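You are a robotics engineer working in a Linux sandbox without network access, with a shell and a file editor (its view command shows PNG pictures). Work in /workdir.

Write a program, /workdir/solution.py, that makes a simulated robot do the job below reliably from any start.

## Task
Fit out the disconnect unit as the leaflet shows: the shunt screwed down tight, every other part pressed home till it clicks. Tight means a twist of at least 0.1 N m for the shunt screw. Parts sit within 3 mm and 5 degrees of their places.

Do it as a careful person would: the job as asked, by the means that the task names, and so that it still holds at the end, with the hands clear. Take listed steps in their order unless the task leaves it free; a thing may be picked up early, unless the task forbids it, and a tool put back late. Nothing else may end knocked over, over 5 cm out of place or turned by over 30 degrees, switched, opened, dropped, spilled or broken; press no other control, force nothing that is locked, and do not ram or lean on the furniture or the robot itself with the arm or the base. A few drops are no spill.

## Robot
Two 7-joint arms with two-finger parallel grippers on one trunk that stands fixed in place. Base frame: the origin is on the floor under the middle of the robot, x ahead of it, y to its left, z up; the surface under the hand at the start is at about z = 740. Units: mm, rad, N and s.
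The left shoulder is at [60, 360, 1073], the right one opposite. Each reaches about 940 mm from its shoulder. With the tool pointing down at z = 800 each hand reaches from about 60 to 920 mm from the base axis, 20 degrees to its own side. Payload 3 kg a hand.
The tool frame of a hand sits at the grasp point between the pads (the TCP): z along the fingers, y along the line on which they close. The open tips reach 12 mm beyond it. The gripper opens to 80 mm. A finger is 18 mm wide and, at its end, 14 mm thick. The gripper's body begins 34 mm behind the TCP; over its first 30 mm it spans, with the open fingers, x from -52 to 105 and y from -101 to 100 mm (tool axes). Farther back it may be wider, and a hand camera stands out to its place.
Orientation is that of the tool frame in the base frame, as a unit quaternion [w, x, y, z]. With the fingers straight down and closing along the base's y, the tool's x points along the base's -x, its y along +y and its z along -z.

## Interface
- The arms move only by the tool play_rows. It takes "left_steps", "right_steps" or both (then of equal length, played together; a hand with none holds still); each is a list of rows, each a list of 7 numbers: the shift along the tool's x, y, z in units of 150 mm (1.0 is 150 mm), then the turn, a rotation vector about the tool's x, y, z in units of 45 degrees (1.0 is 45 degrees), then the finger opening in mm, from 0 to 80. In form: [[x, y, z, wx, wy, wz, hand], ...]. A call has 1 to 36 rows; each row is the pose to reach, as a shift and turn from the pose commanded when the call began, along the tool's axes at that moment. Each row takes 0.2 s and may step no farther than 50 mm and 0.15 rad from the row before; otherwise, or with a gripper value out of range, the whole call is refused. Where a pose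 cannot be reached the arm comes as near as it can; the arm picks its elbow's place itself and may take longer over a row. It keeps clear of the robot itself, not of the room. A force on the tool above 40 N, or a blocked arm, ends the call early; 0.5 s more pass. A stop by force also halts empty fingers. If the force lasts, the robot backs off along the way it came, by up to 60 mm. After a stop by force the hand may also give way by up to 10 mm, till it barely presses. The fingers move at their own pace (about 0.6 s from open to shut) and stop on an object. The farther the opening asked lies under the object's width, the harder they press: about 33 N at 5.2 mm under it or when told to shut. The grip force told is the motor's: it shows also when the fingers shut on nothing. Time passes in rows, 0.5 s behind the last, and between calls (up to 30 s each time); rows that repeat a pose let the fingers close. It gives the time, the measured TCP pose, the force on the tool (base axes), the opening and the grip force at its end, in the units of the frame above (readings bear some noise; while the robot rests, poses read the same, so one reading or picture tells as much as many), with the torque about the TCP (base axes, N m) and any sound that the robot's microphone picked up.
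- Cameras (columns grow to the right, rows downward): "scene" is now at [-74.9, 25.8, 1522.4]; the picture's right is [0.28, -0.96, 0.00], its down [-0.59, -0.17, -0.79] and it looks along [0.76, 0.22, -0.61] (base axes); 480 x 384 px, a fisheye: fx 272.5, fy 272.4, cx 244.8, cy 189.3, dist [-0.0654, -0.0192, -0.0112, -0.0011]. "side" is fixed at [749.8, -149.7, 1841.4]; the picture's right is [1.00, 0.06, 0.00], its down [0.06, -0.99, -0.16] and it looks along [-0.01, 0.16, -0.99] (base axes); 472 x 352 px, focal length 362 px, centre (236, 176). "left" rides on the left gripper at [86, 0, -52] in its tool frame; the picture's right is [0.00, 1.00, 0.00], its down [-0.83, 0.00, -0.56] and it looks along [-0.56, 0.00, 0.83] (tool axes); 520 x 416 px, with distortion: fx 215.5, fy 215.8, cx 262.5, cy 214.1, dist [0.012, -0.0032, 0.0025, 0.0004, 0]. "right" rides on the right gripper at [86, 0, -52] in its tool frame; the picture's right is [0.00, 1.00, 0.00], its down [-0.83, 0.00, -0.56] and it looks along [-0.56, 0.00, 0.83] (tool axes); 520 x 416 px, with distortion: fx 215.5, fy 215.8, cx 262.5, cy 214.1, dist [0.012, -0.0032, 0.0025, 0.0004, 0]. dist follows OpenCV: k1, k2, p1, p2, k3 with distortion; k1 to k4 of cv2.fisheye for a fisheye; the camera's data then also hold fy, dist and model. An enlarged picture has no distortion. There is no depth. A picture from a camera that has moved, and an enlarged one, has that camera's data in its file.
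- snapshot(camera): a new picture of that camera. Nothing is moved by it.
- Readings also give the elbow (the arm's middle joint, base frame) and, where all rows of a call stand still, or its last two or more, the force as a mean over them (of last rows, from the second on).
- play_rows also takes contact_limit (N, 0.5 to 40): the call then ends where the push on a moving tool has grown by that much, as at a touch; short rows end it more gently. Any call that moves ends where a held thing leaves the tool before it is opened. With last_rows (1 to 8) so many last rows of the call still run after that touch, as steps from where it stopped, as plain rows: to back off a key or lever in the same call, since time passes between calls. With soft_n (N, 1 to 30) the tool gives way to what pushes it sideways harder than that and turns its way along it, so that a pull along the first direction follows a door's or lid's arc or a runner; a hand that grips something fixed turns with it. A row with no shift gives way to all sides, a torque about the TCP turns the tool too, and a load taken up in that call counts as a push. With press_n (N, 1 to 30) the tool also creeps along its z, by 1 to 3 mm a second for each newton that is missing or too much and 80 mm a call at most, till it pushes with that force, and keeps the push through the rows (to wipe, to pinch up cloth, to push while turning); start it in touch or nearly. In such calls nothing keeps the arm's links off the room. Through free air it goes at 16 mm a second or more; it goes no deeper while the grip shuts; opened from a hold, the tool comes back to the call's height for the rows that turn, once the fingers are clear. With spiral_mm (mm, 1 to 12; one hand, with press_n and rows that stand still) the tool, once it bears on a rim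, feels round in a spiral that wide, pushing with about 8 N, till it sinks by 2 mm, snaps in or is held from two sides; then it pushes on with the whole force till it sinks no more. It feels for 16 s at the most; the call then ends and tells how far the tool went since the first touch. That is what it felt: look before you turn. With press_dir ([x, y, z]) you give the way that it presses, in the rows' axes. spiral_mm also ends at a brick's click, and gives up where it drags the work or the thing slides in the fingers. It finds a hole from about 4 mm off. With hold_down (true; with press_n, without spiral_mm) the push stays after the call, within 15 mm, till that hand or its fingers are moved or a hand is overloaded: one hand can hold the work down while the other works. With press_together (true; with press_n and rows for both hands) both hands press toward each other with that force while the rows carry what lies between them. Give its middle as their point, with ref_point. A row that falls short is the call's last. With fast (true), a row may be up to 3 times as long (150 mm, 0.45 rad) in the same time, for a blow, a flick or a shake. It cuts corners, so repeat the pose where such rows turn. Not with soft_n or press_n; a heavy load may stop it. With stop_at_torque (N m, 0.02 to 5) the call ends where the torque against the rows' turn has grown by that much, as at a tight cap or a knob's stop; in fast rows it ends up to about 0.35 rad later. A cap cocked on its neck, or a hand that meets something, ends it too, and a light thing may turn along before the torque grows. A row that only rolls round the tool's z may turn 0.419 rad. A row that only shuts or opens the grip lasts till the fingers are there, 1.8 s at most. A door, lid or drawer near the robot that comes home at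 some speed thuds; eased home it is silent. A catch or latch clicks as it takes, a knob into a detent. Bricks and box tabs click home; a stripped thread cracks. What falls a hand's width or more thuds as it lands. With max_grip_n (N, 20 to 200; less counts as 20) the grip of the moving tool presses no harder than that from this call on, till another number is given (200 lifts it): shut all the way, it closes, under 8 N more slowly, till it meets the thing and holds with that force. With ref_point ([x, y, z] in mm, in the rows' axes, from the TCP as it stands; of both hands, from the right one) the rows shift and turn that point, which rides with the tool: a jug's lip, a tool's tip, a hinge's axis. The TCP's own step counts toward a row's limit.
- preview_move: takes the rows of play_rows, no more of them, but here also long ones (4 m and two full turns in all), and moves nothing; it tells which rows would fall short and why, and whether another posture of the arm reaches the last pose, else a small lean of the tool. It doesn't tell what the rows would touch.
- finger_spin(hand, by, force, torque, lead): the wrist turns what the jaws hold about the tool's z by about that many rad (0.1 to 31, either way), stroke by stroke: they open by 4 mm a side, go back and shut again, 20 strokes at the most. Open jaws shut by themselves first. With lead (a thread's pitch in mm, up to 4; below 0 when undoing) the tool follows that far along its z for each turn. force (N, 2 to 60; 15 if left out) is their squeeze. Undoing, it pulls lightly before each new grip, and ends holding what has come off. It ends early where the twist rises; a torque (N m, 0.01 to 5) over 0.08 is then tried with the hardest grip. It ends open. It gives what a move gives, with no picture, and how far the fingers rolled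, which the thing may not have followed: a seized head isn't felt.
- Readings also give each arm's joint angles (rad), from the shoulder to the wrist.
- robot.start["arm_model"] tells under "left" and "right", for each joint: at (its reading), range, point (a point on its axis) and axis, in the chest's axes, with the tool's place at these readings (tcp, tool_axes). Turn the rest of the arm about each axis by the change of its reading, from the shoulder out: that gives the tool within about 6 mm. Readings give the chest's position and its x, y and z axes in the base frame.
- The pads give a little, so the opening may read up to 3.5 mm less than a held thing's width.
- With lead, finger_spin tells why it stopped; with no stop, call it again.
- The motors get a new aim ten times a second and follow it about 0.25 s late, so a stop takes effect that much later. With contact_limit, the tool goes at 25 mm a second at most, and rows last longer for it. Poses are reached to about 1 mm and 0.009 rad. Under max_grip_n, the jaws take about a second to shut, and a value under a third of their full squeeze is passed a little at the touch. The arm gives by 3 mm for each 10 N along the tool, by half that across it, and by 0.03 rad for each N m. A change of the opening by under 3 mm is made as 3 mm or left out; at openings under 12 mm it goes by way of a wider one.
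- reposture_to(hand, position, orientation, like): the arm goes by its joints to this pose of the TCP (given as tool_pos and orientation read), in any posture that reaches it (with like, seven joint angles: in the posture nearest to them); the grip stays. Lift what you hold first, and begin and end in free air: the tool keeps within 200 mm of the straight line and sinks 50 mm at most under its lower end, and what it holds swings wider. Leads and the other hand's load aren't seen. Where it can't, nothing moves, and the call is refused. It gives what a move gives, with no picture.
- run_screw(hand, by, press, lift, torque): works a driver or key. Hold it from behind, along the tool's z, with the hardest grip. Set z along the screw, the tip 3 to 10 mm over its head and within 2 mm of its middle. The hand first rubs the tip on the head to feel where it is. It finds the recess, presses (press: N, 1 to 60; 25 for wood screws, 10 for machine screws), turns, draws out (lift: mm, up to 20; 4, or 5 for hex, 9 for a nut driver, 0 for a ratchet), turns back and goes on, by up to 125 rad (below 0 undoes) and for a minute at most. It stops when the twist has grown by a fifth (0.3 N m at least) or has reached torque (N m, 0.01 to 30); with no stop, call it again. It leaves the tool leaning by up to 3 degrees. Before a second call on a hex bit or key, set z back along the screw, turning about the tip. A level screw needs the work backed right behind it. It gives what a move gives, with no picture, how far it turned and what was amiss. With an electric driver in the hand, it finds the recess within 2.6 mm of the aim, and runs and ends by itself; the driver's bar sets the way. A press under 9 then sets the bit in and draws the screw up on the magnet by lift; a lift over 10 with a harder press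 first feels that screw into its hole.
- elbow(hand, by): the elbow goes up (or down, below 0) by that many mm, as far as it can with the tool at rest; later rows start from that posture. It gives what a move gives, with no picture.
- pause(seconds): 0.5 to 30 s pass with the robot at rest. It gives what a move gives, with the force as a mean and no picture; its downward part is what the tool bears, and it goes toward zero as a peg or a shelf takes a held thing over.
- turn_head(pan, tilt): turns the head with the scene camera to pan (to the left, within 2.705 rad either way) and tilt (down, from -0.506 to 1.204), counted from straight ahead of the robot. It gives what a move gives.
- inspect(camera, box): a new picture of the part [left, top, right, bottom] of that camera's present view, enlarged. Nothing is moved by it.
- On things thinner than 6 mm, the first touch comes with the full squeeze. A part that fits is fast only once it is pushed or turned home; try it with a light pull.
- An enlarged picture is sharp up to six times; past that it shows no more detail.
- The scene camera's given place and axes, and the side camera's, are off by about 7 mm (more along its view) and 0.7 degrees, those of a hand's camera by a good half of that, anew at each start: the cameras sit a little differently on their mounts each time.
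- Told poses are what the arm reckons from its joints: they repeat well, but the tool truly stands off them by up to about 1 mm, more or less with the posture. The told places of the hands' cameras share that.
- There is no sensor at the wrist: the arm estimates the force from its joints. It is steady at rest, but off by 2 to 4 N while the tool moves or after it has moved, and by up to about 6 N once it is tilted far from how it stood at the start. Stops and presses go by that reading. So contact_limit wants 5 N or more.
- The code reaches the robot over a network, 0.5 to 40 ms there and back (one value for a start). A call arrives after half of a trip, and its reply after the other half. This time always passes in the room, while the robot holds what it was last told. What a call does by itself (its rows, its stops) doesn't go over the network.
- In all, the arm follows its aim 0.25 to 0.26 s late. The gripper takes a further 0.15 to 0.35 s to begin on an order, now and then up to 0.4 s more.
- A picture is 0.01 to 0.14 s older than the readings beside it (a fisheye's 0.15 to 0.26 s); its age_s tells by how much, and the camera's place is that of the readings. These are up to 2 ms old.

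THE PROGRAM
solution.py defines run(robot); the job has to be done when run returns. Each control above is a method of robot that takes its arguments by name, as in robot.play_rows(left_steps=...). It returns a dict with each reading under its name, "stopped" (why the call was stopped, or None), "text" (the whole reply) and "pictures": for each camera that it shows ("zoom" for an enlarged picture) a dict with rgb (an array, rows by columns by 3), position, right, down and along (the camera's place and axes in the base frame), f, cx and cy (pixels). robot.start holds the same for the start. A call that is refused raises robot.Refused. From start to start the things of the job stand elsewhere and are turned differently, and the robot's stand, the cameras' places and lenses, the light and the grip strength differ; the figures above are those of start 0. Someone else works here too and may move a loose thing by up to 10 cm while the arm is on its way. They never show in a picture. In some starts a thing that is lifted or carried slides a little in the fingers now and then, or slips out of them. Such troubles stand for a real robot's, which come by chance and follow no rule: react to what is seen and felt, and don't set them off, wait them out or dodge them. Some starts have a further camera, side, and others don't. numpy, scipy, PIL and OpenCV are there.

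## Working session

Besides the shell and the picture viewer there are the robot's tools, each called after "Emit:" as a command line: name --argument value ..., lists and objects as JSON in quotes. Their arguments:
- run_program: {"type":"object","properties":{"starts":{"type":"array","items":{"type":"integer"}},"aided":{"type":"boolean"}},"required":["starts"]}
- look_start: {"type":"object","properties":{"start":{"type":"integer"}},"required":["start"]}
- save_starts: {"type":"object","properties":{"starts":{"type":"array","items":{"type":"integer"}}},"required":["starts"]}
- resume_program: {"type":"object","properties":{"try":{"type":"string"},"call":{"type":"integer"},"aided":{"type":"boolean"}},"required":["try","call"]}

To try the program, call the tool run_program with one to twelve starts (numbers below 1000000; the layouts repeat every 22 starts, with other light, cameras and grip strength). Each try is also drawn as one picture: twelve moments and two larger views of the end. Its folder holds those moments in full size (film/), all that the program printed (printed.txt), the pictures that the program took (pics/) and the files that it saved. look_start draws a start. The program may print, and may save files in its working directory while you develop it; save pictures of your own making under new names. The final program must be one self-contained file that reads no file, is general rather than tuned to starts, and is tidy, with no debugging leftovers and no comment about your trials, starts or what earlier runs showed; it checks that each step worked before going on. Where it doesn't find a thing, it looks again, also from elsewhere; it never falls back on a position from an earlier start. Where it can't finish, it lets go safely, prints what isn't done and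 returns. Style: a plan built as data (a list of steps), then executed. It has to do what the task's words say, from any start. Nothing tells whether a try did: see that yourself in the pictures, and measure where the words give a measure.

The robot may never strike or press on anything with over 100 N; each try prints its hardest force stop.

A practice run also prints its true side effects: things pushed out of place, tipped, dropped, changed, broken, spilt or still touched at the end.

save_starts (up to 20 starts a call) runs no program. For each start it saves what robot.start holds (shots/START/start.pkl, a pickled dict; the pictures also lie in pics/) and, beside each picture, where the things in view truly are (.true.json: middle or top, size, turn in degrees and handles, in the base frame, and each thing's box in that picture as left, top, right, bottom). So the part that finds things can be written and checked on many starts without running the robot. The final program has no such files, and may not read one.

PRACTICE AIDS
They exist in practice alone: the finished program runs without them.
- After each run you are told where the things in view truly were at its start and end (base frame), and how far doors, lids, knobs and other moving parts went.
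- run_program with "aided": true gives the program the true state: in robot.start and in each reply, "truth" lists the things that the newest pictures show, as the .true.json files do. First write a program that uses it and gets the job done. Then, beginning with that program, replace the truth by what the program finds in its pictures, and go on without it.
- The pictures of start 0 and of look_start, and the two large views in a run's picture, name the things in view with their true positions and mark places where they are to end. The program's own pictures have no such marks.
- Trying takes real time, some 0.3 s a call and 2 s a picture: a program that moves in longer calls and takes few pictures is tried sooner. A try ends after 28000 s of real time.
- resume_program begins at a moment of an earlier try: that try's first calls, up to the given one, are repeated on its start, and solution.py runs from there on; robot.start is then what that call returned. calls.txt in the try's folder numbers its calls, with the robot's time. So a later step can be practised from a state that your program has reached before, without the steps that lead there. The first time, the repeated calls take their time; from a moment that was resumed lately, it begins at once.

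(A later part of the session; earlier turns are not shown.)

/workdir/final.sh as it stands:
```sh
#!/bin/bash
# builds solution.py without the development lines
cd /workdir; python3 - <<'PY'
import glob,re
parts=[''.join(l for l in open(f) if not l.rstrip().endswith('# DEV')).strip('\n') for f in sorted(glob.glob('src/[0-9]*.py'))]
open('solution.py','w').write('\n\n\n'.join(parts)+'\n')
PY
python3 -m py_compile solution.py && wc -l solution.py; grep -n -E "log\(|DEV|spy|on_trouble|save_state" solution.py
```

```bash
cd /workdir && cp -r src dev/src_041 && ./final.sh && awk 'length>120' solution.py | wc -l && awk 'length>130 {print FILENAME": "FNR": "length}' solution.py; python3 -m pyflakes solution.py 2>&1 | head; ls runs | tail -8; cat dev/rs.sh; cat dev/tr.sh
```

```text
1822 solution.py
python3.13: No module named pyflakes
039_start223
040_start216
040_start219
040_start223
041_start155
041_start206
041_start207
041_start209
#!/bin/bash
# rs.sh RUNNUMBER: troubles, slides, drags, weak fits of each start
for r in /workdir/runs/$1_start*; do python3 - $r <<'PY'
import sys,re
r=sys.argv[1]; out=[]; step=''
for l in open(r+'/trace.txt'):
    if l.startswith('=='): step=l[3:].strip()
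    m=re.match(r'in hand (.*?) \[(.*?)\] ([\d.]+) (k\d+)',l)
    if m:
        v=[float(x) for x in m.group(2).split()]
        if max(abs(v[0]),abs(v[2]))>2.2 or abs(v[4])>6 or float(m.group(3))<.62: out.append('%s(%.1f,%.1f,%.0f|%s %s)'%(m.group(1),v[0],v[2],v[4],m.group(3),m.group(4)))
    m=re.match(r'measured (.*?) \[(.*?)\] ([\d.]+) (k\d+)',l)
    if m and float(m.group(3))<.66: out.append('meas %s %s %s'%(m.group(1),m.group(3),m.group(4)))
    if l.startswith('drag'): out.append('DRAG')
    if l.startswith('TROUBLE'): out.append('\n   '+re.sub(r'; the commanded.*one| at \[.*\]','',l.strip())[:150]+' <'+step[:28]+'>')
    if 'heard' in l and not re.search(r'heard: (snap|click)(, (snap|click))*\s*(/|$)',l): out.append('HEARD'+l.split('heard')[1][:40].strip()+l[:9])
print(r.split('_')[-1],' '.join(out)[:1100])
PY
done
#!/bin/bash
# tr.sh RUN PATTERN [N] [W] [all]: lines of the trace from the first match on (call lines only with all)
f=/workdir/runs/$1/trace.txt
ex="^  \[|^unit|^STATE|^spot"; [ -n "$5" ] && ex="^unit|^STATE|^spot"
awk -v p="$2" '$0~p{on=1} on' $f | grep -v -E "$ex" | sed -E 's/ +/ /g; s/\[ /[/g; s/play_rows //; s/stops so far[^/]*//; s/the force on the tool changed.*/touch/; s/; the commanded.*//' | cut -c1-${4:-140} | head -${3:-20}
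```

```bash
cd /workdir && cat dev/t8.py; cat dev/h.py | head -120; ls runs/041_start155 | head -30
```

```text
DROPS=set(open('/workdir/dev/drops.txt').read().strip().split(','))
ROUNDS=2; RNG=None; DONE=set()
_look=look_in_hand
SEATS={s.arguments[0]:s.arguments[1] for s in PLAN if s.action in (lay_in,press_home)}
def look_in_hand(bench,arm,stay=False):
    name=arm.held
    if name in DROPS and name not in DONE:
        DONE.add(name); k=kind_of(name)
        goal=(bench.poses['unit']@SEATS[name])[:3,3] if name in SEATS else np.array([660,-100,800.])
        here=(arm.pose@arm.hold)[:3,3]; f=RNG.uniform(0.05,1.0); way=(goal-here)*f; way[2]=0
        yaw=RNG.uniform(-40,40)
        tool=shift(*way)@arm.aim
        t2=shift(*tool[:3,3])@turn(z=yaw)@shift(*-tool[:3,3])@tool
        if arm.slack(t2)>0: tool=t2
        while bench.gap(arm,tool,bench.columns())<22: tool=raised(tool,5)
        tool=raised(tool,RNG.uniform(0,25))
        u=way/norm(way); bench.travel(arm,shift(*-u*min(40,norm(way)))@tool)
        arm.jaws=min(80,arm.opening+12); arm.play(arm.between(arm.aim,shift(*u*10)@tool,RNG.uniform(8,22)))
        arm.play([arm.aim]*3); arm.move(raised(arm.aim,15)); arm.set_jaws(0)
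        log('DROPPED',name,six(arm.pose@arm.hold))
        raise Trouble('dropped for practice')
    return _look(bench,arm,stay)
def run(robot):
    global RNG
    RNG=np.random.default_rng(int(robot.start['pictures']['scene']['rgb'].astype(int).sum())+int(open('/workdir/dev/seed.txt').read()))
    robot=spy(robot,False); bench=Bench(robot); failed=[]
    for number,step in enumerate(PLAN):
        t=time.time()
        if step.action in (tighten,return_driver) and 'driver' not in DROPS: continue
        if 'driver' in DROPS and number>7: break
        if not carry_out(bench,step): failed.append(step.task)
        log('TOOK',round(time.time()-t)); save_state(bench,str(number))
    print('FAILED',failed); carry_out(bench,WITHDRAW)


import pickle, time, os, re
np.set_printoptions(precision=2,suppress=True,linewidth=170)
class Spy:
    def __init__(s,r): s.r=r; s.start=r.start; s.Refused=r.Refused; s.n=0; s.t=0; s.verbose=False; s.last=None
    def __getattr__(s,k):
        f=getattr(s.r,k)
        def g(**kw):
            r=f(**kw); s.n+=1; s.t=r.get('time_s',s.t); s.last=r
            if k not in('inspect','snapshot','preview_move'):
                side=kw.get('hand') or ('left' if 'left_steps' in kw else 'right')
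                o={a:(np.round(b,2).tolist() if a=='press_dir' else b) for a,b in kw.items() if not a.endswith('_steps') and a!='hand'}
                extra=' / '.join(l for l in r['text'].split('\n') if l.strip() and not re.match(r'(left|right)_|time_s|chest|head pan|\w+ joints allow',l))
                line=f"  [{s.n}] {s.t} {k} {side[0]} {o if o else ''} p{r[side+'_tool_pos']} F{r[side+'_wrist_force']} o{r[side+'_opening']} g{r[side+'_grip_force']} {extra}"
                open('trace.txt','a').write(line+'\n')
                if s.verbose and (o or r['stopped'] or 'sound' in r['text']): print(line)
            return r
        return g
SPY=None; KEPT=[0]
def log(*a,keep=None):
    t=' '.join(str(x) for x in a)
    if keep is not None:
        KEPT[0]+=1; n='k%03d'%KEPT[0]; t+=' '+n
        sight,pose=keep; cv2.imwrite(n+'.jpg',drawn(sight,pose,k=1.5))
        p=sight.picture
        pickle.dump(dict(image=np.clip(p.image+.5,0,255).astype(np.uint8),focal=p.focal,centre=p.centre,tool=p.tool,opening=p.opening,mount=p.arm.mount,side=p.arm.side,pose=pose,screens=sight.screens,what=t),open(n+'.pkl','wb'))
    open('trace.txt','a').write(t+'\n')
    if SPY is None or SPY.verbose: print(t)
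def save_state(bench,tag):
    st={k:v for k,v in bench.__dict__.items() if k not in('robot','arms')}
    st['arms']={s:{k:v for k,v in a.__dict__.items() if k not in('robot',)} for s,a in bench.arms.items()}
    st['n']=SPY.n
    pickle.dump(st,open('state_%s.pkl'%tag,'wb')); log('STATE',tag,'call',SPY.n,'t',SPY.t)
def load_state(robot,path):
    st=pickle.load(open(path,'rb')); b=Bench.__new__(Bench); SPY.n=st.pop('n'); arms=st.pop('arms'); b.__dict__.update(st); b.handled=b.handled if isinstance(b.handled,dict) else {n:b.poses.get(n,np.eye(4)) for n in b.handled}; b.__dict__.setdefault('fallen',set()); b.__dict__.setdefault('balked',[]); b.__dict__.setdefault('missed',Counter()); b.robot=robot; b.arms={}
    for s,d in arms.items():
        a=Arm.__new__(Arm); a.__dict__.update(d); a.robot=robot; b.arms[s]=a
    return b
def spy(robot,verbose=True):
    global SPY
    SPY=Spy(robot); SPY.verbose=verbose; return SPY
calls.txt
film
film.png
k001.jpg
k001.pkl
k002.jpg
k002.pkl
k003.jpg
k003.pkl
k004.jpg
k004.pkl
k005.jpg
k005.pkl
k006.jpg
k006.pkl
k007.jpg
k007.pkl
k008.jpg
k008.pkl
k009.jpg
k009.pkl
k010.jpg
k010.pkl
k011.jpg
k011.pkl
k012.jpg
k012.pkl
k013.jpg
k013.pkl
k014.jpg
```

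Emit:
run_program --starts '[224,225,226,227,228,229,230,231,232,233,234,235]'

```text
start 224: the program ran to its end; ended at 676 s after 416 calls; force stops 0; side effects: none; picture: runs/042_start224/film.png
truly, at the start (base frame, mm): copper shunt middle [887.0, -227.0, 750.0], turned -101.0 degrees; shunt screw middle [767.0, -332.0, 762.0], turned -86.0 degrees; shunt screw middle [769.0, -362.0, 762.0], turned -86.0 degrees; cartridge fuse middle [763.0, -270.0, 771.0], turned -86.0 degrees; precharge resistor middle [688.0, 152.0, 761.0], turned -94.0 degrees; precharge relay middle [701.0, 337.0, 765.0], turned -94.0 degrees; heater relay middle [698.0, 287.0, 765.0], turned -94.0 degrees; large blade fuse middle [694.0, 240.0, 763.0], turned -94.0 degrees; large blade fuse middle [692.0, 206.0, 763.0], turned -94.0 degrees; clear cover middle [851.0, 300.0, 776.0], turned -88.0 degrees; service plug middle [772.0, -408.0, 771.0], turned -86.0 degrees; relay holder middle [694.0, 240.0, 749.0], turned -94.0 degrees; fuse holder middle [767.0, -332.0, 755.0], turned -86.0 degrees
truly, at the end (base frame, mm): copper shunt middle [733.0, -55.0, 797.0], turned -91.0 degrees; shunt screw middle [733.0, -29.0, 791.0], turned 158.0 degrees; shunt screw middle [733.0, -81.0, 791.0], turned 158.0 degrees; cartridge fuse middle [770.0, -60.0, 793.0], turned -90.0 degrees; precharge resistor middle [807.0, -75.0, 790.0], turned -90.0 degrees; precharge relay middle [800.0, 38.0, 796.0], turned -90.0 degrees; heater relay middle [800.0, -8.0, 796.0], turned -90.0 degrees; large blade fuse middle [742.0, 42.0, 793.0], turned -90.0 degrees; large blade fuse middle [742.0, 12.0, 793.0], turned -90.0 degrees; clear cover middle [770.0, -50.0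, 806.0], turned -90.0 degrees; service plug middle [769.0, -134.0, 827.0], turned -90.0 degrees; electric cross screwdriver middle [911.0, -334.0, 899.0], turned -91.0 degrees; way bar (green end pushed in: it drives in; red: o middle [906.0, -335.0, 848.0], slid to 5.0 (shut -5.0, open 5.0); fuse holder middle [767.0, -332.0, 755.0], turned -86.0 degrees; electric cross screwdriver shaft middle [911.0, -335.0, 795.0], turned to -3822.0 degrees (shut 0.0, open 360.0); tool block middle [912.0, -335.0, 775.0], turned -91.0 degrees
truly, parts that move: way bar (green end pushed in: it drives in; red: o slides from -5 (shut) to 5 (open) mm: 5 at the start, 5 to 5 on the way, 5 at the end; electric cross screwdriver shaft turns from 0 (shut) to 360 (open) degrees: -0 at the start, -3822 to -0 on the way, -3822 at the end
The unit is fitted out.

start 225: the program ran to its end; ended at 660 s after 393 calls; force stops 0; side effects: none; picture: runs/042_start225/film.png
truly, at the start (base frame, mm): copper shunt middle [808.0, -282.0, 750.0], turned -95.0 degrees; shunt screw middle [676.0, -356.0, 762.0], turned -99.0 degrees; shunt screw middle [671.0, -385.0, 762.0], turned -99.0 degrees; cartridge fuse middle [686.0, -294.0, 771.0], turned -99.0 degrees; precharge resistor middle [637.0, 184.0, 761.0], turned -93.0 degrees; precharge relay middle [646.0, 369.0, 765.0], turned -93.0 degrees; heater relay middle [644.0, 319.0, 765.0], turned -93.0 degrees; large blade fuse middle [641.0, 271.0, 763.0], turned -93.0 degrees; large blade fuse middle [640.0, 238.0, 763.0], turned -93.0 degrees; clear cover middle [795.0, 301.0, 776.0], turned -77.0 degrees; service plug middle [663.0, -431.0, 771.0], turned -99.0 degrees; relay holder middle [641.0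, 271.0, 749.0], turned -93.0 degrees; fuse holder middle [676.0, -356.0, 755.0], turned -99.0 degrees
truly, at the end (base frame, mm): copper shunt middle [733.0, -56.0, 797.0], turned 90.0 degrees; shunt screw middle [733.0, -81.0, 791.0], turned 174.0 degrees; cartridge fuse middle [770.0, -60.0, 793.0], turned -90.0 degrees; precharge resistor middle [807.0, -75.0, 790.0], turned -90.0 degrees; precharge relay middle [800.0, 38.0, 796.0], turned -90.0 degrees; heater relay middle [800.0, -8.0, 797.0], turned -90.0 degrees; large blade fuse middle [742.0, 42.0, 793.0], turned -90.0 degrees; large blade fuse middle [742.0, 12.0, 793.0], turned -90.0 degrees; clear cover middle [770.0, -50.0, 806.0], turned -90.0 degrees; service plug middle [769.0, -134.0, 826.0], turned -90.0 degrees; electric cross screwdriver middle [960.0, -361.0, 899.0], turned -91.0 degrees; way bar (green end pushed in: it drives in; red: o middle [954.0, -360.0, 849.0], slid to 5.0 (shut -5.0, open 5.0); fuse holder middle [676.0, -355.0, 755.0], turned -99.0 degrees; electric cross screwdriver shaft middle [958.0, -360.0, 795.0], turned to -3809.1 degrees (shut 0.0, open 360.0); relay holder middle [641.0, 271.0, 749.0], turned -93.0 degrees; tool block middle [957.0, -360.0, 775.0], turned -91.0 degrees
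truly, parts that move: way bar (green end pushed in: it drives in; red: o slides from -5 (shut) to 5 (open) mm: 5 at the start, 5 to 5 on the way, 5 at the end; electric cross screwdriver shaft turns from 0 (shut) to 360 (open) degrees: -0 at the start, -3809.1 to -0 on the way, -3809.1 at the end
The unit is fitted out.

start 226: the program ran to its end; ended at 667 s after 397 calls; force stops 0; side effects: none; picture: runs/042_start226/film.png
truly, at the start (base frame, mm): copper shunt middle [850.0, -256.0, 750.0], turned -92.0 degrees; shunt screw middle [682.0, -349.0, 762.0], turned -95.0 degrees; shunt screw middle [680.0, -379.0, 762.0], turned -95.0 degrees; cartridge fuse middle [688.0, -288.0, 771.0], turned -95.0 degrees; precharge resistor middle [607.0, 78.0, 761.0], turned -122.0 degrees; precharge relay middle [706.0, 235.0, 765.0], turned -122.0 degrees; heater relay middle [680.0, 193.0, 765.0], turned -122.0 degrees; large blade fuse middle [654.0, 152.0, 763.0], turned -122.0 degrees; large blade fuse middle [636.0, 123.0, 763.0], turned -122.0 degrees; clear cover middle [849.0, 289.0, 776.0], turned -81.0 degrees; service plug middle [676.0, -425.0, 771.0], turned -95.0 degrees; fuse holder middle [682.0, -349.0, 755.0], turned -95.0 degrees; relay holder middle [654.0, 152.0, 749.0], turned -122.0 degrees; electric cross screwdriver middle [935.0, -354.0, 899.0], turned -94.0 degrees; way bar (green end pushed in: it drives in; red: o middle [930.0, -354.0, 848.0], slid to 5.0 (shut -5.0, open 5.0); electric cross screwdriver shaft middle [935.0, -354.0, 795.0], turned to -0.0 degrees (shut 0.0, open 360.0)
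truly, at the end (base frame, mm): copper shunt middle [733.0, -56.0, 797.0], turned -90.0 degrees; shunt screw middle [733.0, -81.0, 791.0], turned -167.0 degrees; cartridge fuse middle [770.0, -60.0, 793.0], turned -90.0 degrees; precharge resistor middle [807.0, -75.0, 790.0], turned 90.0 degrees; precharge relay middle [800.0, 38.0, 796.0], turned -90.0 degrees; heater relay middle [800.0, -8.0, 796.0], turned -90.0 degrees; large blade fuse middle [742.0, 42.0, 793.0], turned 90.0 degrees; large blade fuse middle [742.0, 12.0, 793.0], turned 90.0 degrees; clear cover middle [770.0, -50.0, 806.0], turned -90.0 degrees; service plug middle [769.0, -135.0, 826.0], turned -90.0 degrees; electric cross screwdriver middle [938.0, -354.0, 899.0], turned -94.0 degrees; way bar (green end pushed in: it drives in; red: o middle [933.0, -353.0, 849.0], slid to 5.0 (shut -5.0, open 5.0); fuse holder middle [682.0, -349.0, 755.0], turned -95.0 degrees; electric cross screwdriver shaft middle [937.0, -354.0, 795.0], turned to -3856.5 degrees (shut 0.0, open 360.0); tool block middle [937.0, -354.0, 775.0], turned -95.0 degrees
truly, parts that move: way bar (green end pushed in: it drives in; red: o slides from -5 (shut) to 5 (open) mm: 5 at the start, 5 to 5 on the way, 5 at the end; electric cross screwdriver shaft turns from 0 (shut) to 360 (open) degrees: -0 at the start, -3856.5 to -0 on the way, -3856.5 at the end
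The unit is fitted out.

start 227: the program ran to its end; ended at 688 s after 422 calls; force stops 0; side effects: none; picture: runs/042_start227/film.png
truly, at the start (base frame, mm): copper shunt middle [899.0, -178.0, 750.0], turned -75.0 degrees; shunt screw middle [658.0, -235.0, 762.0], turned -64.0 degrees; shunt screw middle [671.0, -262.0, 762.0], turned -64.0 degrees; cartridge fuse middle [631.0, -179.0, 771.0], turned -64.0 degrees; precharge resistor middle [716.0, 184.0, 761.0], turned -86.0 degrees; precharge relay middle [702.0, 370.0, 765.0], turned -86.0 degrees; heater relay middle [706.0, 320.0, 765.0], turned -86.0 degrees; large blade fuse middle [710.0, 272.0, 763.0], turned -86.0 degrees; large blade fuse middle [712.0, 238.0, 763.0], turned -86.0 degrees; clear cover middle [843.0, 243.0, 776.0], turned -80.0 degrees; service plug middle [691.0, -303.0, 771.0], turned -64.0 degrees; electric cross screwdriver middle [873.0, -377.0, 899.0], turned -97.0 degrees; relay holder middle [710.0, 272.0, 749.0], turned -86.0 degrees; fuse holder middle [658.0, -235.0, 755.0], turned -64.0 degrees; way bar (green end pushed in: it drives in; red: o middle [868.0, -377.0, 848.0], slid to 5.0 (shut -5.0, open 5.0); electric cross screwdriver shaft middle [873.0, -377.0, 795.0], turned to -0.0 degrees (shut 0.0, open 360.0)
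truly, at the end (base frame, mm): copper shunt middle [733.0, -55.0, 797.0], turned -90.0 degrees; shunt screw middle [733.0, -29.0, 791.0], turned -122.0 degrees; shunt screw middle [733.0, -81.0, 791.0], turned -166.0 degrees; cartridge fuse middle [770.0, -60.0, 793.0], turned -90.0 degrees; precharge resistor middle [807.0, -75.0, 790.0], turned -90.0 degrees; precharge relay middle [800.0, 38.0, 796.0], turned -90.0 degrees; heater relay middle [800.0, -8.0, 796.0], turned -90.0 degrees; large blade fuse middle [742.0, 42.0, 793.0], turned -90.0 degrees; large blade fuse middle [742.0, 12.0, 793.0], turned -90.0 degrees; clear cover middle [770.0, -50.0, 806.0], turned -90.0 degrees; service plug middle [769.0, -134.0, 826.0], turned 90.0 degrees; electric cross screwdriver middle [876.0, -376.0, 899.0], turned -97.0 degrees; way bar (green end pushed in: it drives in; red: o middle [870.0, -376.0, 849.0], slid to 5.0 (shut -5.0, open 5.0); electric cross screwdriver shaft middle [874.0, -377.0, 795.0], turned to -3839.1 degrees (shut 0.0, open 360.0); tool block middle [874.0, -377.0, 775.0], turned -97.0 degrees; relay holder middle [710.0, 273.0, 749.0], turned -86.0 degrees
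truly, parts that move: way bar (green end pushed in: it drives in; red: o slides from -5 (shut) to 5 (open) mm: 5 at the start, 5 to 5 on the way, 5 at the end; electric cross screwdriver shaft turns from 0 (shut) to 360 (open) degrees: -0 at the start, -3839.1 to -0 on the way, -3839.1 at the end
The unit is fitted out.

start 228: the program ran to its end; ended at 698 s after 431 calls; force stops 0; side effects: none; picture: runs/042_start228/film.png
truly, at the start (base frame, mm): copper shunt middle [869.0, -256.0, 750.0], turned -60.0 degrees; shunt screw middle [634.0, -314.0, 762.0], turned -112.0 degrees; shunt screw middle [623.0, -342.0, 762.0], turned -112.0 degrees; cartridge fuse middle [658.0, -257.0, 771.0], turned -112.0 degrees; precharge resistor middle [708.0, 174.0, 761.0], turned -89.0 degrees; precharge relay middle [706.0, 360.0, 765.0], turned -89.0 degrees; heater relay middle [706.0, 310.0, 765.0], turned -89.0 degrees; large blade fuse middle [707.0, 262.0, 763.0], turned -89.0 degrees; large blade fuse middle [708.0, 228.0, 763.0], turned -89.0 degrees; clear cover middle [850.0, 296.0, 776.0], turned -97.0 degrees; service plug middle [606.0, -385.0, 771.0], turned -112.0 degrees; fuse holder middle [634.0, -314.0, 755.0], turned -112.0 degrees; relay holder middle [707.0, 262.0, 749.0], turned -89.0 degrees; electric cross screwdriver middle [846.0, -372.0, 899.0], turned -106.0 degrees; way bar (green end pushed in: it drives in; red: o middle [842.0, -371.0, 848.0], slid to 5.0 (shut -5.0, open 5.0); electric cross screwdriver shaft middle [847.0, -372.0, 795.0], turned to -0.0 degrees (shut 0.0, open 360.0)
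truly, at the end (base frame, mm): copper shunt middle [733.0, -55.0, 797.0], turned -90.0 degrees; shunt screw middle [733.0, -81.0, 791.0], turned -169.0 degrees; cartridge fuse middle [770.0, -60.0, 793.0], turned -90.0 degrees; precharge resistor middle [807.0, -75.0, 790.0], turned -90.0 degrees; precharge relay middle [800.0, 38.0, 796.0], turned -90.0 degrees; heater relay middle [800.0, -8.0, 796.0], turned -90.0 degrees; large blade fuse middle [742.0, 42.0, 793.0], turned -90.0 degrees; large blade fuse middle [742.0, 12.0, 793.0], turned -90.0 degrees; clear cover middle [770.0, -50.0, 806.0], turned -90.0 degrees; service plug middle [769.0, -134.0, 827.0], turned -90.0 degrees; electric cross screwdriver middle [845.0, -373.0, 899.0], turned -106.0 degrees; way bar (green end pushed in: it drives in; red: o middle [841.0, -371.0, 848.0], slid to 5.0 (shut -5.0, open 5.0); electric cross screwdriver shaft middle [847.0, -372.0, 795.0], turned to -3874.7 degrees (shut 0.0, open 360.0); tool block middle [847.0, -372.0, 775.0], turned -106.0 degrees; fuse holder middle [634.0, -315.0, 755.0], turned -112.0 degrees; relay holder middle [707.0, 262.0, 749.0], turned -89.0 degrees
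truly, parts that move: way bar (green end pushed in: it drives in; red: o slides from -5 (shut) to 5 (open) mm: 5 at the start, 5 to 5 on the way, 5 at the end; electric cross screwdriver shaft turns from 0 (shut) to 360 (open) degrees: -0 at the start, -3874.7 to -0 on the way, -3874.7 at the end
The unit is fitted out.

start 229: the program ran to its end; ended at 649 s after 387 calls; force stops 0; side effects: none; picture: runs/042_start229/film.png
truly, at the start (base frame, mm): copper shunt middle [886.0, -268.0, 750.0], turned -90.0 degrees; shunt screw middle [647.0, -282.0, 762.0], turned -53.0 degrees; shunt screw middle [665.0, -306.0, 762.0], turned -53.0 degrees; cartridge fuse middle [610.0, -232.0, 771.0], turned -53.0 degrees; precharge resistor middle [663.0, 150.0, 761.0], turned -107.0 degrees; precharge relay middle [716.0, 328.0, 765.0], turned -107.0 degrees; heater relay middle [702.0, 280.0, 765.0], turned -107.0 degrees; large blade fuse middle [688.0, 234.0, 763.0], turned -107.0 degrees; large blade fuse middle [678.0, 202.0, 763.0], turned -107.0 degrees; clear cover middle [888.0, 263.0, 776.0], turned -94.0 degrees; service plug middle [692.0, -343.0, 771.0], turned -53.0 degrees; relay holder middle [688.0, 234.0, 749.0], turned -107.0 degrees; fuse holder middle [647.0, -282.0, 755.0], turned -53.0 degrees
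truly, at the end (base frame, mm): copper shunt middle [733.0, -55.0, 797.0], turned -90.0 degrees; shunt screw middle [733.0, -29.0, 791.0], turned 161.0 degrees; shunt screw middle [733.0, -81.0, 791.0], turned -155.0 degrees; cartridge fuse middle [770.0, -60.0, 793.0], turned -90.0 degrees; precharge resistor middle [807.0, -76.0, 790.0], turned -90.0 degrees; precharge relay middle [800.0, 38.0, 796.0], turned -90.0 degrees; heater relay middle [800.0, -8.0, 796.0], turned -90.0 degrees; large blade fuse middle [742.0, 42.0, 793.0], turned -90.0 degrees; large blade fuse middle [742.0, 12.0, 793.0], turned -90.0 degrees; clear cover middle [770.0, -50.0, 806.0], turned -90.0 degrees; service plug middle [769.0, -134.0, 826.0], turned 90.0 degrees; electric cross screwdriver middle [851.0, -400.0, 899.0], turned -111.0 degrees; way bar (green end pushed in: it drives in; red: o middle [846.0, -398.0, 848.0], slid to 5.0 (shut -5.0, open 5.0); electric cross screwdriver shaft middle [851.0, -399.0, 795.0], turned to -3825.7 degrees (shut 0.0, open 360.0); tool block middle [852.0, -399.0, 775.0], turned -111.0 degrees; fuse holder middle [647.0, -282.0, 755.0], turned -53.0 degrees
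truly, parts that move: way bar (green end pushed in: it drives in; red: o slides from -5 (shut) to 5 (open) mm: 5 at the start, 5 to 5 on the way, 5 at the end; electric cross screwdriver shaft turns from 0 (shut) to 360 (open) degrees: -0 at the start, -3825.7 to -0 on the way, -3825.7 at the end
The unit is fitted out.

start 230: the program ran to its end; ended at 761 s after 420 calls; force stops 0; side effects: none; picture: runs/042_start230/film.png
truly, at the start (base frame, mm): copper shunt middle [795.0, -303.0, 750.0], turned -111.0 degrees; shunt screw middle [631.0, -255.0, 762.0], turned -58.0 degrees; shunt screw middle [647.0, -280.0, 762.0], turned -58.0 degrees; cartridge fuse middle [599.0, -202.0, 771.0], turned -58.0 degrees; precharge resistor middle [636.0, 60.0, 761.0], turned -97.0 degrees; precharge relay middle [659.0, 244.0, 765.0], turned -97.0 degrees; heater relay middle [652.0, 195.0, 765.0], turned -97.0 degrees; large blade fuse middle [647.0, 147.0, 763.0], turned -97.0 degrees; large blade fuse middle [642.0, 113.0, 763.0], turned -97.0 degrees; clear cover middle [787.0, 316.0, 776.0], turned -83.0 degrees; service plug middle [672.0, -319.0, 771.0], turned -58.0 degrees; fuse holder middle [631.0, -255.0, 755.0], turned -58.0 degrees; relay holder middle [647.0, 147.0, 749.0], turned -97.0 degrees
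truly, at the end (base frame, mm): copper shunt middle [733.0, -55.0, 797.0], turned 90.0 degrees; shunt screw middle [733.0, -81.0, 791.0], turned -161.0 degrees; cartridge fuse middle [770.0, -60.0, 793.0], turned -90.0 degrees; precharge resistor middle [807.0, -75.0, 790.0], turned 90.0 degrees; precharge relay middle [800.0, 38.0, 796.0], turned -90.0 degrees; heater relay middle [800.0, -8.0, 796.0], turned -90.0 degrees; large blade fuse middle [742.0, 42.0, 793.0], turned -90.0 degrees; large blade fuse middle [742.0, 12.0, 793.0], turned -90.0 degrees; clear cover middle [770.0, -50.0, 806.0], turned -90.0 degrees; service plug middle [769.0, -134.0, 826.0], turned 90.0 degrees; electric cross screwdriver middle [947.0, -365.0, 899.0], turned -120.0 degrees; way bar (green end pushed in: it drives in; red: o middle [942.0, -362.0, 849.0], slid to 5.0 (shut -5.0, open 5.0); electric cross screwdriver shaft middle [946.0, -365.0, 795.0], turned to -3808.9 degrees (shut 0.0, open 360.0); tool block middle [945.0, -365.0, 775.0], turned -121.0 degrees; fuse holder middle [631.0, -255.0, 755.0], turned -58.0 degrees
truly, parts that move: way bar (green end pushed in: it drives in; red: o slides from -5 (shut) to 5 (open) mm: 5 at the start, 5 to 5 on the way, 5 at the end; electric cross screwdriver shaft turns from 0 (shut) to 360 (open) degrees: -0 at the start, -3808.9 to -0 on the way, -3808.9 at the end
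The unit is fitted out.

start 231: the program ran to its end; ended at 786 s after 474 calls; force stops 0; side effects: none; picture: runs/042_start231/film.png
truly, at the start (base frame, mm): copper shunt middle [838.0, -255.0, 750.0], turned -93.0 degrees; shunt screw middle [677.0, -348.0, 762.0], turned -101.0 degrees; shunt screw middle [671.0, -377.0, 762.0], turned -101.0 degrees; cartridge fuse middle [690.0, -287.0, 771.0], turned -101.0 degrees; precharge resistor middle [680.0, 151.0, 761.0], turned -77.0 degrees; precharge relay middle [640.0, 333.0, 765.0], turned -77.0 degrees; heater relay middle [651.0, 284.0, 765.0], turned -77.0 degrees; large blade fuse middle [661.0, 237.0, 763.0], turned -77.0 degrees; large blade fuse middle [669.0, 204.0, 763.0], turned -77.0 degrees; clear cover middle [833.0, 232.0, 776.0], turned -91.0 degrees; service plug middle [662.0, -422.0, 771.0], turned -101.0 degrees; fuse holder middle [677.0, -348.0, 755.0], turned -101.0 degrees; relay holder middle [661.0, 237.0, 749.0], turned -77.0 degrees; electric cross screwdriver middle [911.0, -369.0, 899.0], turned -102.0 degrees; way bar (green end pushed in: it drives in; red: o middle [907.0, -368.0, 848.0], slid to 5.0 (shut -5.0, open 5.0); electric cross screwdriver shaft middle [912.0, -369.0, 795.0], turned to -0.0 degrees (shut 0.0, open 360.0)
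truly, at the end (base frame, mm): copper shunt middle [733.0, -55.0, 797.0], turned 90.0 degrees; shunt screw middle [733.0, -81.0, 791.0], turned -160.0 degrees; cartridge fuse middle [770.0, -60.0, 793.0], turned -90.0 degrees; precharge resistor middle [807.0, -75.0, 790.0], turned -90.0 degrees; precharge relay middle [800.0, 38.0, 796.0], turned -90.0 degrees; heater relay middle [800.0, -8.0, 796.0], turned -90.0 degrees; large blade fuse middle [742.0, 42.0, 793.0], turned -90.0 degrees; large blade fuse middle [742.0, 12.0, 793.0], turned -90.0 degrees; clear cover middle [770.0, -50.0, 806.0], turned -90.0 degrees; service plug middle [769.0, -135.0, 827.0], turned -90.0 degrees; electric cross screwdriver middle [913.0, -371.0, 899.0], turned -102.0 degrees; way bar (green end pushed in: it drives in; red: o middle [908.0, -369.0, 849.0], slid to 5.0 (shut -5.0, open 5.0); fuse holder middle [677.0, -348.0, 755.0], turned -101.0 degrees; electric cross screwdriver shaft middle [912.0, -370.0, 795.0], turned to -3822.1 degrees (shut 0.0, open 360.0); tool block middle [912.0, -369.0, 775.0], turned -102.0 degrees; relay holder middle [661.0, 237.0, 749.0], turned -77.0 degrees
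truly, parts that move: way bar (green end pushed in: it drives in; red: o slides from -5 (shut) to 5 (open) mm: 5 at the start, 5 to 5 on the way, 5 at the end; electric cross screwdriver shaft turns from 0 (shut) to 360 (open) degrees: -0 at the start, -3822.1 to -0 on the way, -3822.1 at the end
lay the shunt in its nest: the right arm was stopped: stopped in row 12 (right hand): the held thing left the tool; the commanded pose is now the measured one
The unit is fitted out.

start 232: the program ran to its end; ended at 731 s after 377 calls; force stops 0; side effects: none; picture: runs/042_start232/film.png
truly, at the start (base frame, mm): copper shunt middle [898.0, -273.0, 750.0], turned -70.0 degrees; shunt screw middle [638.0, -287.0, 762.0], turned -77.0 degrees; shunt screw middle [645.0, -316.0, 762.0], turned -77.0 degrees; cartridge fuse middle [625.0, -226.0, 771.0], turned -77.0 degrees; precharge resistor middle [631.0, 78.0, 761.0], turned -101.0 degrees; precharge relay middle [667.0, 261.0, 765.0], turned -101.0 degrees; heater relay middle [657.0, 212.0, 765.0], turned -101.0 degrees; large blade fuse middle [648.0, 164.0, 763.0], turned -101.0 degrees; large blade fuse middle [641.0, 131.0, 763.0], turned -101.0 degrees; clear cover middle [796.0, 235.0, 776.0], turned -79.0 degrees; service plug middle [655.0, -361.0, 771.0], turned -77.0 degrees; relay holder middle [648.0, 164.0, 749.0], turned -101.0 degrees; fuse holder middle [638.0, -287.0, 755.0], turned -77.0 degrees
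truly, at the end (base frame, mm): copper shunt middle [733.0, -55.0, 797.0], turned -90.0 degrees; shunt screw middle [733.0, -29.0, 791.0], turned 171.0 degrees; shunt screw middle [733.0, -81.0, 791.0], turned -178.0 degrees; cartridge fuse middle [625.0, -226.0, 771.0], turned -77.0 degrees; precharge resistor middle [630.0, 78.0, 761.0], turned -100.0 degrees; precharge relay middle [666.0, 261.0, 765.0], turned -101.0 degrees; heater relay middle [657.0, 212.0, 765.0], turned -101.0 degrees; large blade fuse middle [647.0, 165.0, 763.0], turned -101.0 degrees; large blade fuse middle [641.0, 131.0, 763.0], turned -101.0 degrees; clear cover middle [796.0, 235.0, 776.0], turned -79.0 degrees; service plug middle [655.0, -361.0, 771.0], turned -77.0 degrees; electric cross screwdriver middle [854.0, -411.0, 899.0], turned -114.0 degrees; way bar (green end pushed in: it drives in; red: o middle [850.0, -409.0, 848.0], slid to 5.0 (shut -5.0, open 5.0); electric cross screwdriver shaft middle [855.0, -410.0, 795.0], turned to -3823.2 degrees (shut 0.0, open 360.0); tool block middle [855.0, -410.0, 775.0], turned -114.0 degrees; fuse holder middle [638.0, -287.0, 755.0], turned -77.0 degrees
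truly, parts that move: way bar (green end pushed in: it drives in; red: o slides from -5 (shut) to 5 (open) mm: 5 at the start, 5 to 5 on the way, 5 at the end; electric cross screwdriver shaft turns from 0 (shut) to 360 (open) degrees: -0 at the start, -3823.2 to -0 on the way, -3823.2 at the end
lay the shunt in its nest: the right arm was stopped: stopped in row 22 (right hand): the held thing left the tool; the commanded pose is now the measured one
press the resistor home: the right arm was stopped: stopped in row 2 (right hand): the held thing left the tool; the commanded pose is now the measured one
press the resistor home: the resistor has not clicked home
put back what is held: the resistor is not seen between the jaws
press the resistor home: the resistor is not seen between the jaws
press the resistor home: the resistor is not seen between the jaws
put back what is held: the resistor is not seen between the jaws
press the resistor home: the resistor is not seen between the jaws
press the resistor home: the resistor is not seen between the jaws
Not done: press the resistor home; press the cartridge fuse home; press the white relay home; press the orange relay home; press the blue fuse home; press the red fuse home; press the cover home; press the service plug home

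start 233: the program ran to its end; ended at 918 s after 483 calls; force stops 0; side effects: none; picture: runs/042_start233/film.png
truly, at the start (base frame, mm): copper shunt middle [873.0, -256.0, 750.0], turned -100.0 degrees; shunt screw middle [659.0, -272.0, 762.0], turned -87.0 degrees; shunt screw middle [660.0, -302.0, 762.0], turned -87.0 degrees; cartridge fuse middle [657.0, -210.0, 771.0], turned -87.0 degrees; precharge resistor middle [691.0, 177.0, 761.0], turned -58.0 degrees; precharge relay middle [592.0, 334.0, 765.0], turned -58.0 degrees; heater relay middle [619.0, 292.0, 765.0], turned -58.0 degrees; large blade fuse middle [644.0, 251.0, 763.0], turned -58.0 degrees; large blade fuse middle [662.0, 222.0, 763.0], turned -58.0 degrees; clear cover middle [864.0, 301.0, 776.0], turned -87.0 degrees; service plug middle [662.0, -348.0, 771.0], turned -87.0 degrees; fuse holder middle [659.0, -272.0, 755.0], turned -87.0 degrees; relay holder middle [644.0, 251.0, 749.0], turned -58.0 degrees
truly, at the end (base frame, mm): copper shunt middle [733.0, -55.0, 797.0], turned -90.0 degrees; shunt screw middle [733.0, -81.0, 791.0], turned 157.0 degrees; cartridge fuse middle [770.0, -60.0, 793.0], turned -90.0 degrees; precharge resistor middle [807.0, -75.0, 790.0], turned -90.0 degrees; precharge relay middle [800.0, 38.0, 796.0], turned -90.0 degrees; heater relay middle [800.0, -9.0, 796.0], turned -90.0 degrees; large blade fuse middle [742.0, 42.0, 793.0], turned -90.0 degrees; large blade fuse middle [742.0, 12.0, 793.0], turned -90.0 degrees; clear cover middle [770.0, -50.0, 806.0], turned -90.0 degrees; service plug middle [769.0, -134.0, 826.0], turned 90.0 degrees; electric cross screwdriver middle [879.0, -417.0, 899.0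], turned -61.0 degrees; way bar (green end pushed in: it drives in; red: o middle [876.0, -419.0, 848.0], slid to 5.0 (shut -5.0, open 5.0); tool block middle [881.0, -416.0, 775.0], turned -60.0 degrees; fuse holder middle [658.0, -272.0, 755.0], turned -87.0 degrees; relay holder middle [644.0, 252.0, 749.0], turned -58.0 degrees
truly, parts that move: way bar (green end pushed in: it drives in; red: o slides from -5 (shut) to 5 (open) mm: 5 at the start, 5 to 5 on the way, 5 at the end; electric cross screwdriver shaft turns from 0 (shut) to 360 (open) degrees: -0 at the start, -3870.2 to -0 on the way, -3870.2 at the end
press the white relay home: the left arm was stopped: stopped in row 5 (left hand): the held thing left the tool; the commanded pose is now the measured one
press the service plug home: the right arm was stopped: stopped in row 2 (right hand): the held thing left the tool; the commanded pose is now the measured one
The unit is fitted out.

start 234: the program ran to its end; ended at 1177 s after 623 calls; force stops 1, the hardest at 46 N; side effects: none; picture: runs/042_start234/film.png
truly, at the start (base frame, mm): copper shunt middle [858.0, -259.0, 750.0], turned -65.0 degrees; shunt screw middle [628.0, -330.0, 762.0], turned -69.0 degrees; shunt screw middle [639.0, -358.0, 762.0], turned -69.0 degrees; cartridge fuse middle [606.0, -273.0, 771.0], turned -69.0 degrees; precharge resistor middle [635.0, 178.0, 761.0], turned -85.0 degrees; precharge relay middle [618.0, 364.0, 765.0], turned -85.0 degrees; heater relay middle [622.0, 314.0, 765.0], turned -85.0 degrees; large blade fuse middle [627.0, 266.0, 763.0], turned -85.0 degrees; large blade fuse middle [630.0, 232.0, 763.0], turned -85.0 degrees; clear cover middle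 [870.0, 265.0, 776.0], turned -102.0 degrees; service plug middle [656.0, -401.0, 771.0], turned -69.0 degrees; fuse holder middle [628.0, -330.0, 755.0], turned -69.0 degrees; relay holder middle [627.0, 266.0, 749.0], turned -85.0 degrees; electric cross screwdriver middle [971.0, -374.0, 899.0], turned -54.0 degrees; way bar (green end pushed in: it drives in; red: o middle [967.0, -376.0, 848.0], slid to 5.0 (shut -5.0, open 5.0)
truly, at the end (base frame, mm): copper shunt middle [733.0, -55.0, 797.0], turned -90.0 degrees; cartridge fuse middle [603.0, -274.0, 771.0], turned -68.0 degrees; precharge resistor middle [635.0, 178.0, 761.0], turned -85.0 degrees; precharge relay middle [618.0, 364.0, 765.0], turned -85.0 degrees; heater relay middle [622.0, 314.0, 765.0], turned -85.0 degrees; large blade fuse middle [627.0, 266.0, 763.0], turned -85.0 degrees; large blade fuse middle [630.0, 232.0, 763.0], turned -85.0 degrees; clear cover middle [870.0, 265.0, 776.0], turned -102.0 degrees; service plug middle [656.0, -401.0, 771.0], turned -68.0 degrees; electric cross screwdriver shaft middle [799.0, -357.0, 911.0], turned to -3806.5 degrees (shut 0.0, open 360.0); way bar (green end pushed in: it drives in; red: o middle [801.0, -362.0, 857.0], slid to -5.0 (shut -5.0, open 5.0); electric cross screwdriver middle [799.0, -357.0, 807.0], turned 20.0 degrees; fuse holder middle [627.0, -331.0, 755.0], turned -68.0 degrees; relay holder middle [627.0, 266.0, 749.0], turned -85.0 degrees; tool block middle [971.0, -373.0, 775.0], turned -54.0 degrees
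truly, parts that move: way bar (green end pushed in: it drives in; red: o slides from -5 (shut) to 5 (open) mm: 5 at the start, -5 to 5 on the way, -5 at the end; electric cross screwdriver shaft turns from 0 (shut) to 360 (open) degrees: -0 at the start, -3806.5 to -0 on the way, -3806.5 at the end
lay the shunt in its nest: the right arm was stopped: stopped in row 2 (right hand): the held thing left the tool; the commanded pose is now the measured one
put the driver back: the block is not where it was
put the driver back: the block is not where it was
put back what is held: the block is not where it was
put the driver back: the block is not where it was
put the driver back: the block is not where it was
put back what is held: the block is not where it was
put the driver back: the right arm was stopped: stopped in row 18 (right hand): the held thing left the tool; the commanded pose is now the measured one
put the driver back: the right arm was stopped: stopped in row 6 (right hand): the force on the tool passed its limit at 46 N (the readings are from after the stop); the commanded pose is now the measured one
Not done: put the driver back; press the resistor home; press the cartridge fuse home; press the white relay home; press the orange relay home; press the blue fuse home; press the red fuse home; press the cover home; press the service plug home

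start 235: the program ran to its end; ended at 711 s after 437 calls; force stops 0; side effects: none; picture: runs/042_start235/film.png
truly, at the start (base frame, mm): copper shunt middle [846.0, -297.0, 750.0], turned -69.0 degrees; cartridge fuse middle [752.0, -295.0, 771.0], turned -81.0 degrees; precharge resistor middle [751.0, 149.0, 761.0], turned -95.0 degrees; precharge relay middle [769.0, 334.0, 765.0], turned -95.0 degrees; heater relay middle [764.0, 284.0, 765.0], turned -95.0 degrees; large blade fuse middle [760.0, 236.0, 763.0], turned -95.0 degrees; large blade fuse middle [756.0, 202.0, 763.0], turned -95.0 degrees; clear cover middle [946.0, 270.0, 776.0], turned -57.0 degrees; service plug middle [774.0, -431.0, 771.0], turned -81.0 degrees; relay holder middle [760.0, 236.0, 749.0], turned -95.0 degrees
truly, at the end (base frame, mm): copper shunt middle [733.0, -55.0, 797.0], turned 90.0 degrees; shunt screw middle [733.0, -29.0, 791.0], turned -19.0 degrees; shunt screw middle [733.0, -81.0, 791.0], turned -17.0 degrees; cartridge fuse middle [770.0, -60.0, 793.0], turned -90.0 degrees; precharge resistor middle [807.0, -75.0, 790.0], turned -90.0 degrees; precharge relay middle [800.0, 38.0, 796.0], turned -90.0 degrees; heater relay middle [800.0, -8.0, 797.0], turned -90.0 degrees; large blade fuse middle [742.0, 42.0, 793.0], turned -90.0 degrees; large blade fuse middle [742.0, 12.0, 793.0], turned -90.0 degrees; clear cover middle [770.0, -50.0, 806.0], turned -90.0 degrees; service plug middle [770.0, -134.0, 826.0], turned -90.0 degrees; electric cross screwdriver middle [866.0, -433.0, 899.0], turned -90.0 degrees; way bar (green end pushed in: it drives in; red: o middle [862.0, -432.0, 848.0], slid to 5.0 (shut -5.0, open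 5.0); electric cross screwdriver shaft middle [868.0, -432.0, 795.0], turned to -3805.7 degrees (shut 0.0, open 360.0); tool block middle [868.0, -431.0, 775.0], turned -90.0 degrees; fuse holder middle [761.0, -357.0, 755.0], turned -81.0 degrees
truly, parts that move: way bar (green end pushed in: it drives in; red: o slides from -5 (shut) to 5 (open) mm: 5 at the start, 5 to 5 on the way, 5 at the end; electric cross screwdriver shaft turns from 0 (shut) to 360 (open) degrees: -0 at the start, -3805.7 to -0 on the way, -3805.7 at the end
The unit is fitted out.
```

```bash
cd /workdir; ls runs/042_start232 runs/042_start232/pics | head -40; tail -75 runs/042_start232/calls.txt | cut -c1-200
```

```text
runs/042_start232:
calls.txt
film
film.png
pics
printed.txt
solution.py

runs/042_start232/pics:
000_left.json
000_left.png
000_right.json
000_right.png
000_scene.json
000_scene.png
000_side.json
000_side.png
005_zoom.json
005_zoom.png
006_zoom.json
006_zoom.png
008_zoom.json
008_zoom.png
010_zoom.json
010_zoom.png
011_zoom.json
011_zoom.png
012_zoom.json
012_zoom.png
013_zoom.json
013_zoom.png
014_zoom.json
014_zoom.png
015_zoom.json
015_zoom.png
016_zoom.json
016_zoom.png
017_zoom.json
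017_zoom.png
018_zoom.json
303 609.0 s inspect
304 611.7 s preview_move
305 615.9 s play_rows
306 615.9 s inspect
307 631.9 s play_rows
308 636.9 s play_rows
309 637.0 s inspect
310 638.0 s play_rows
311 639.9 s play_rows
312 641.7 s play_rows
313 643.0 s play_rows
314 643.9 s play_rows
315 643.9 s inspect
316 647.7 s play_rows
317 647.7 s inspect
318 648.6 s play_rows
319 648.6 s inspect
320 649.6 s play_rows
321 650.3 s play_rows
322 651.1 s play_rows
323 651.8 s play_rows
324 652.9 s play_rows
325 656.6 s play_rows
326 660.4 s play_rows
327 664.1 s play_rows
328 672.9 s play_rows
329 675.6 s play_rows
330 676.8 s play_rows
331 677.9 s play_rows
332 679.6 s play_rows
333 683.0 s play_rows
334 683.8 s play_rows
335 683.8 s inspect
336 685.5 s play_rows
337 685.5 s inspect
338 687.6 s play_rows
339 688.7 s play_rows
340 688.7 s inspect
341 690.4 s play_rows
342 690.4 s inspect
343 692.5 s play_rows
344 693.6 s play_rows
345 693.6 s inspect
346 695.4 s play_rows
347 695.4 s inspect
348 697.5 s play_rows
349 698.6 s play_rows
350 699.6 s play_rows
351 699.6 s inspect
352 701.4 s play_rows
353 701.4 s inspect
354 703.5 s play_rows
355 704.6 s play_rows
356 704.6 s inspect
357 706.3 s play_rows
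358 706.4 s inspect
359 708.5 s play_rows
360 709.6 s play_rows
361 709.7 s inspect
362 711.4 s play_rows
363 711.5 s inspect
364 713.6 s play_rows
365 714.7 s play_rows
366 715.6 s play_rows
367 715.6 s inspect
368 717.4 s play_rows
369 717.5 s inspect
370 719.3 s play_rows
371 720.2 s play_rows
372 722.4 s play_rows
373 723.5 s play_rows
374 724.6 s play_rows
375 725.7 s play_rows
376 726.4 s play_rows
377 731.4 s play_rows
```

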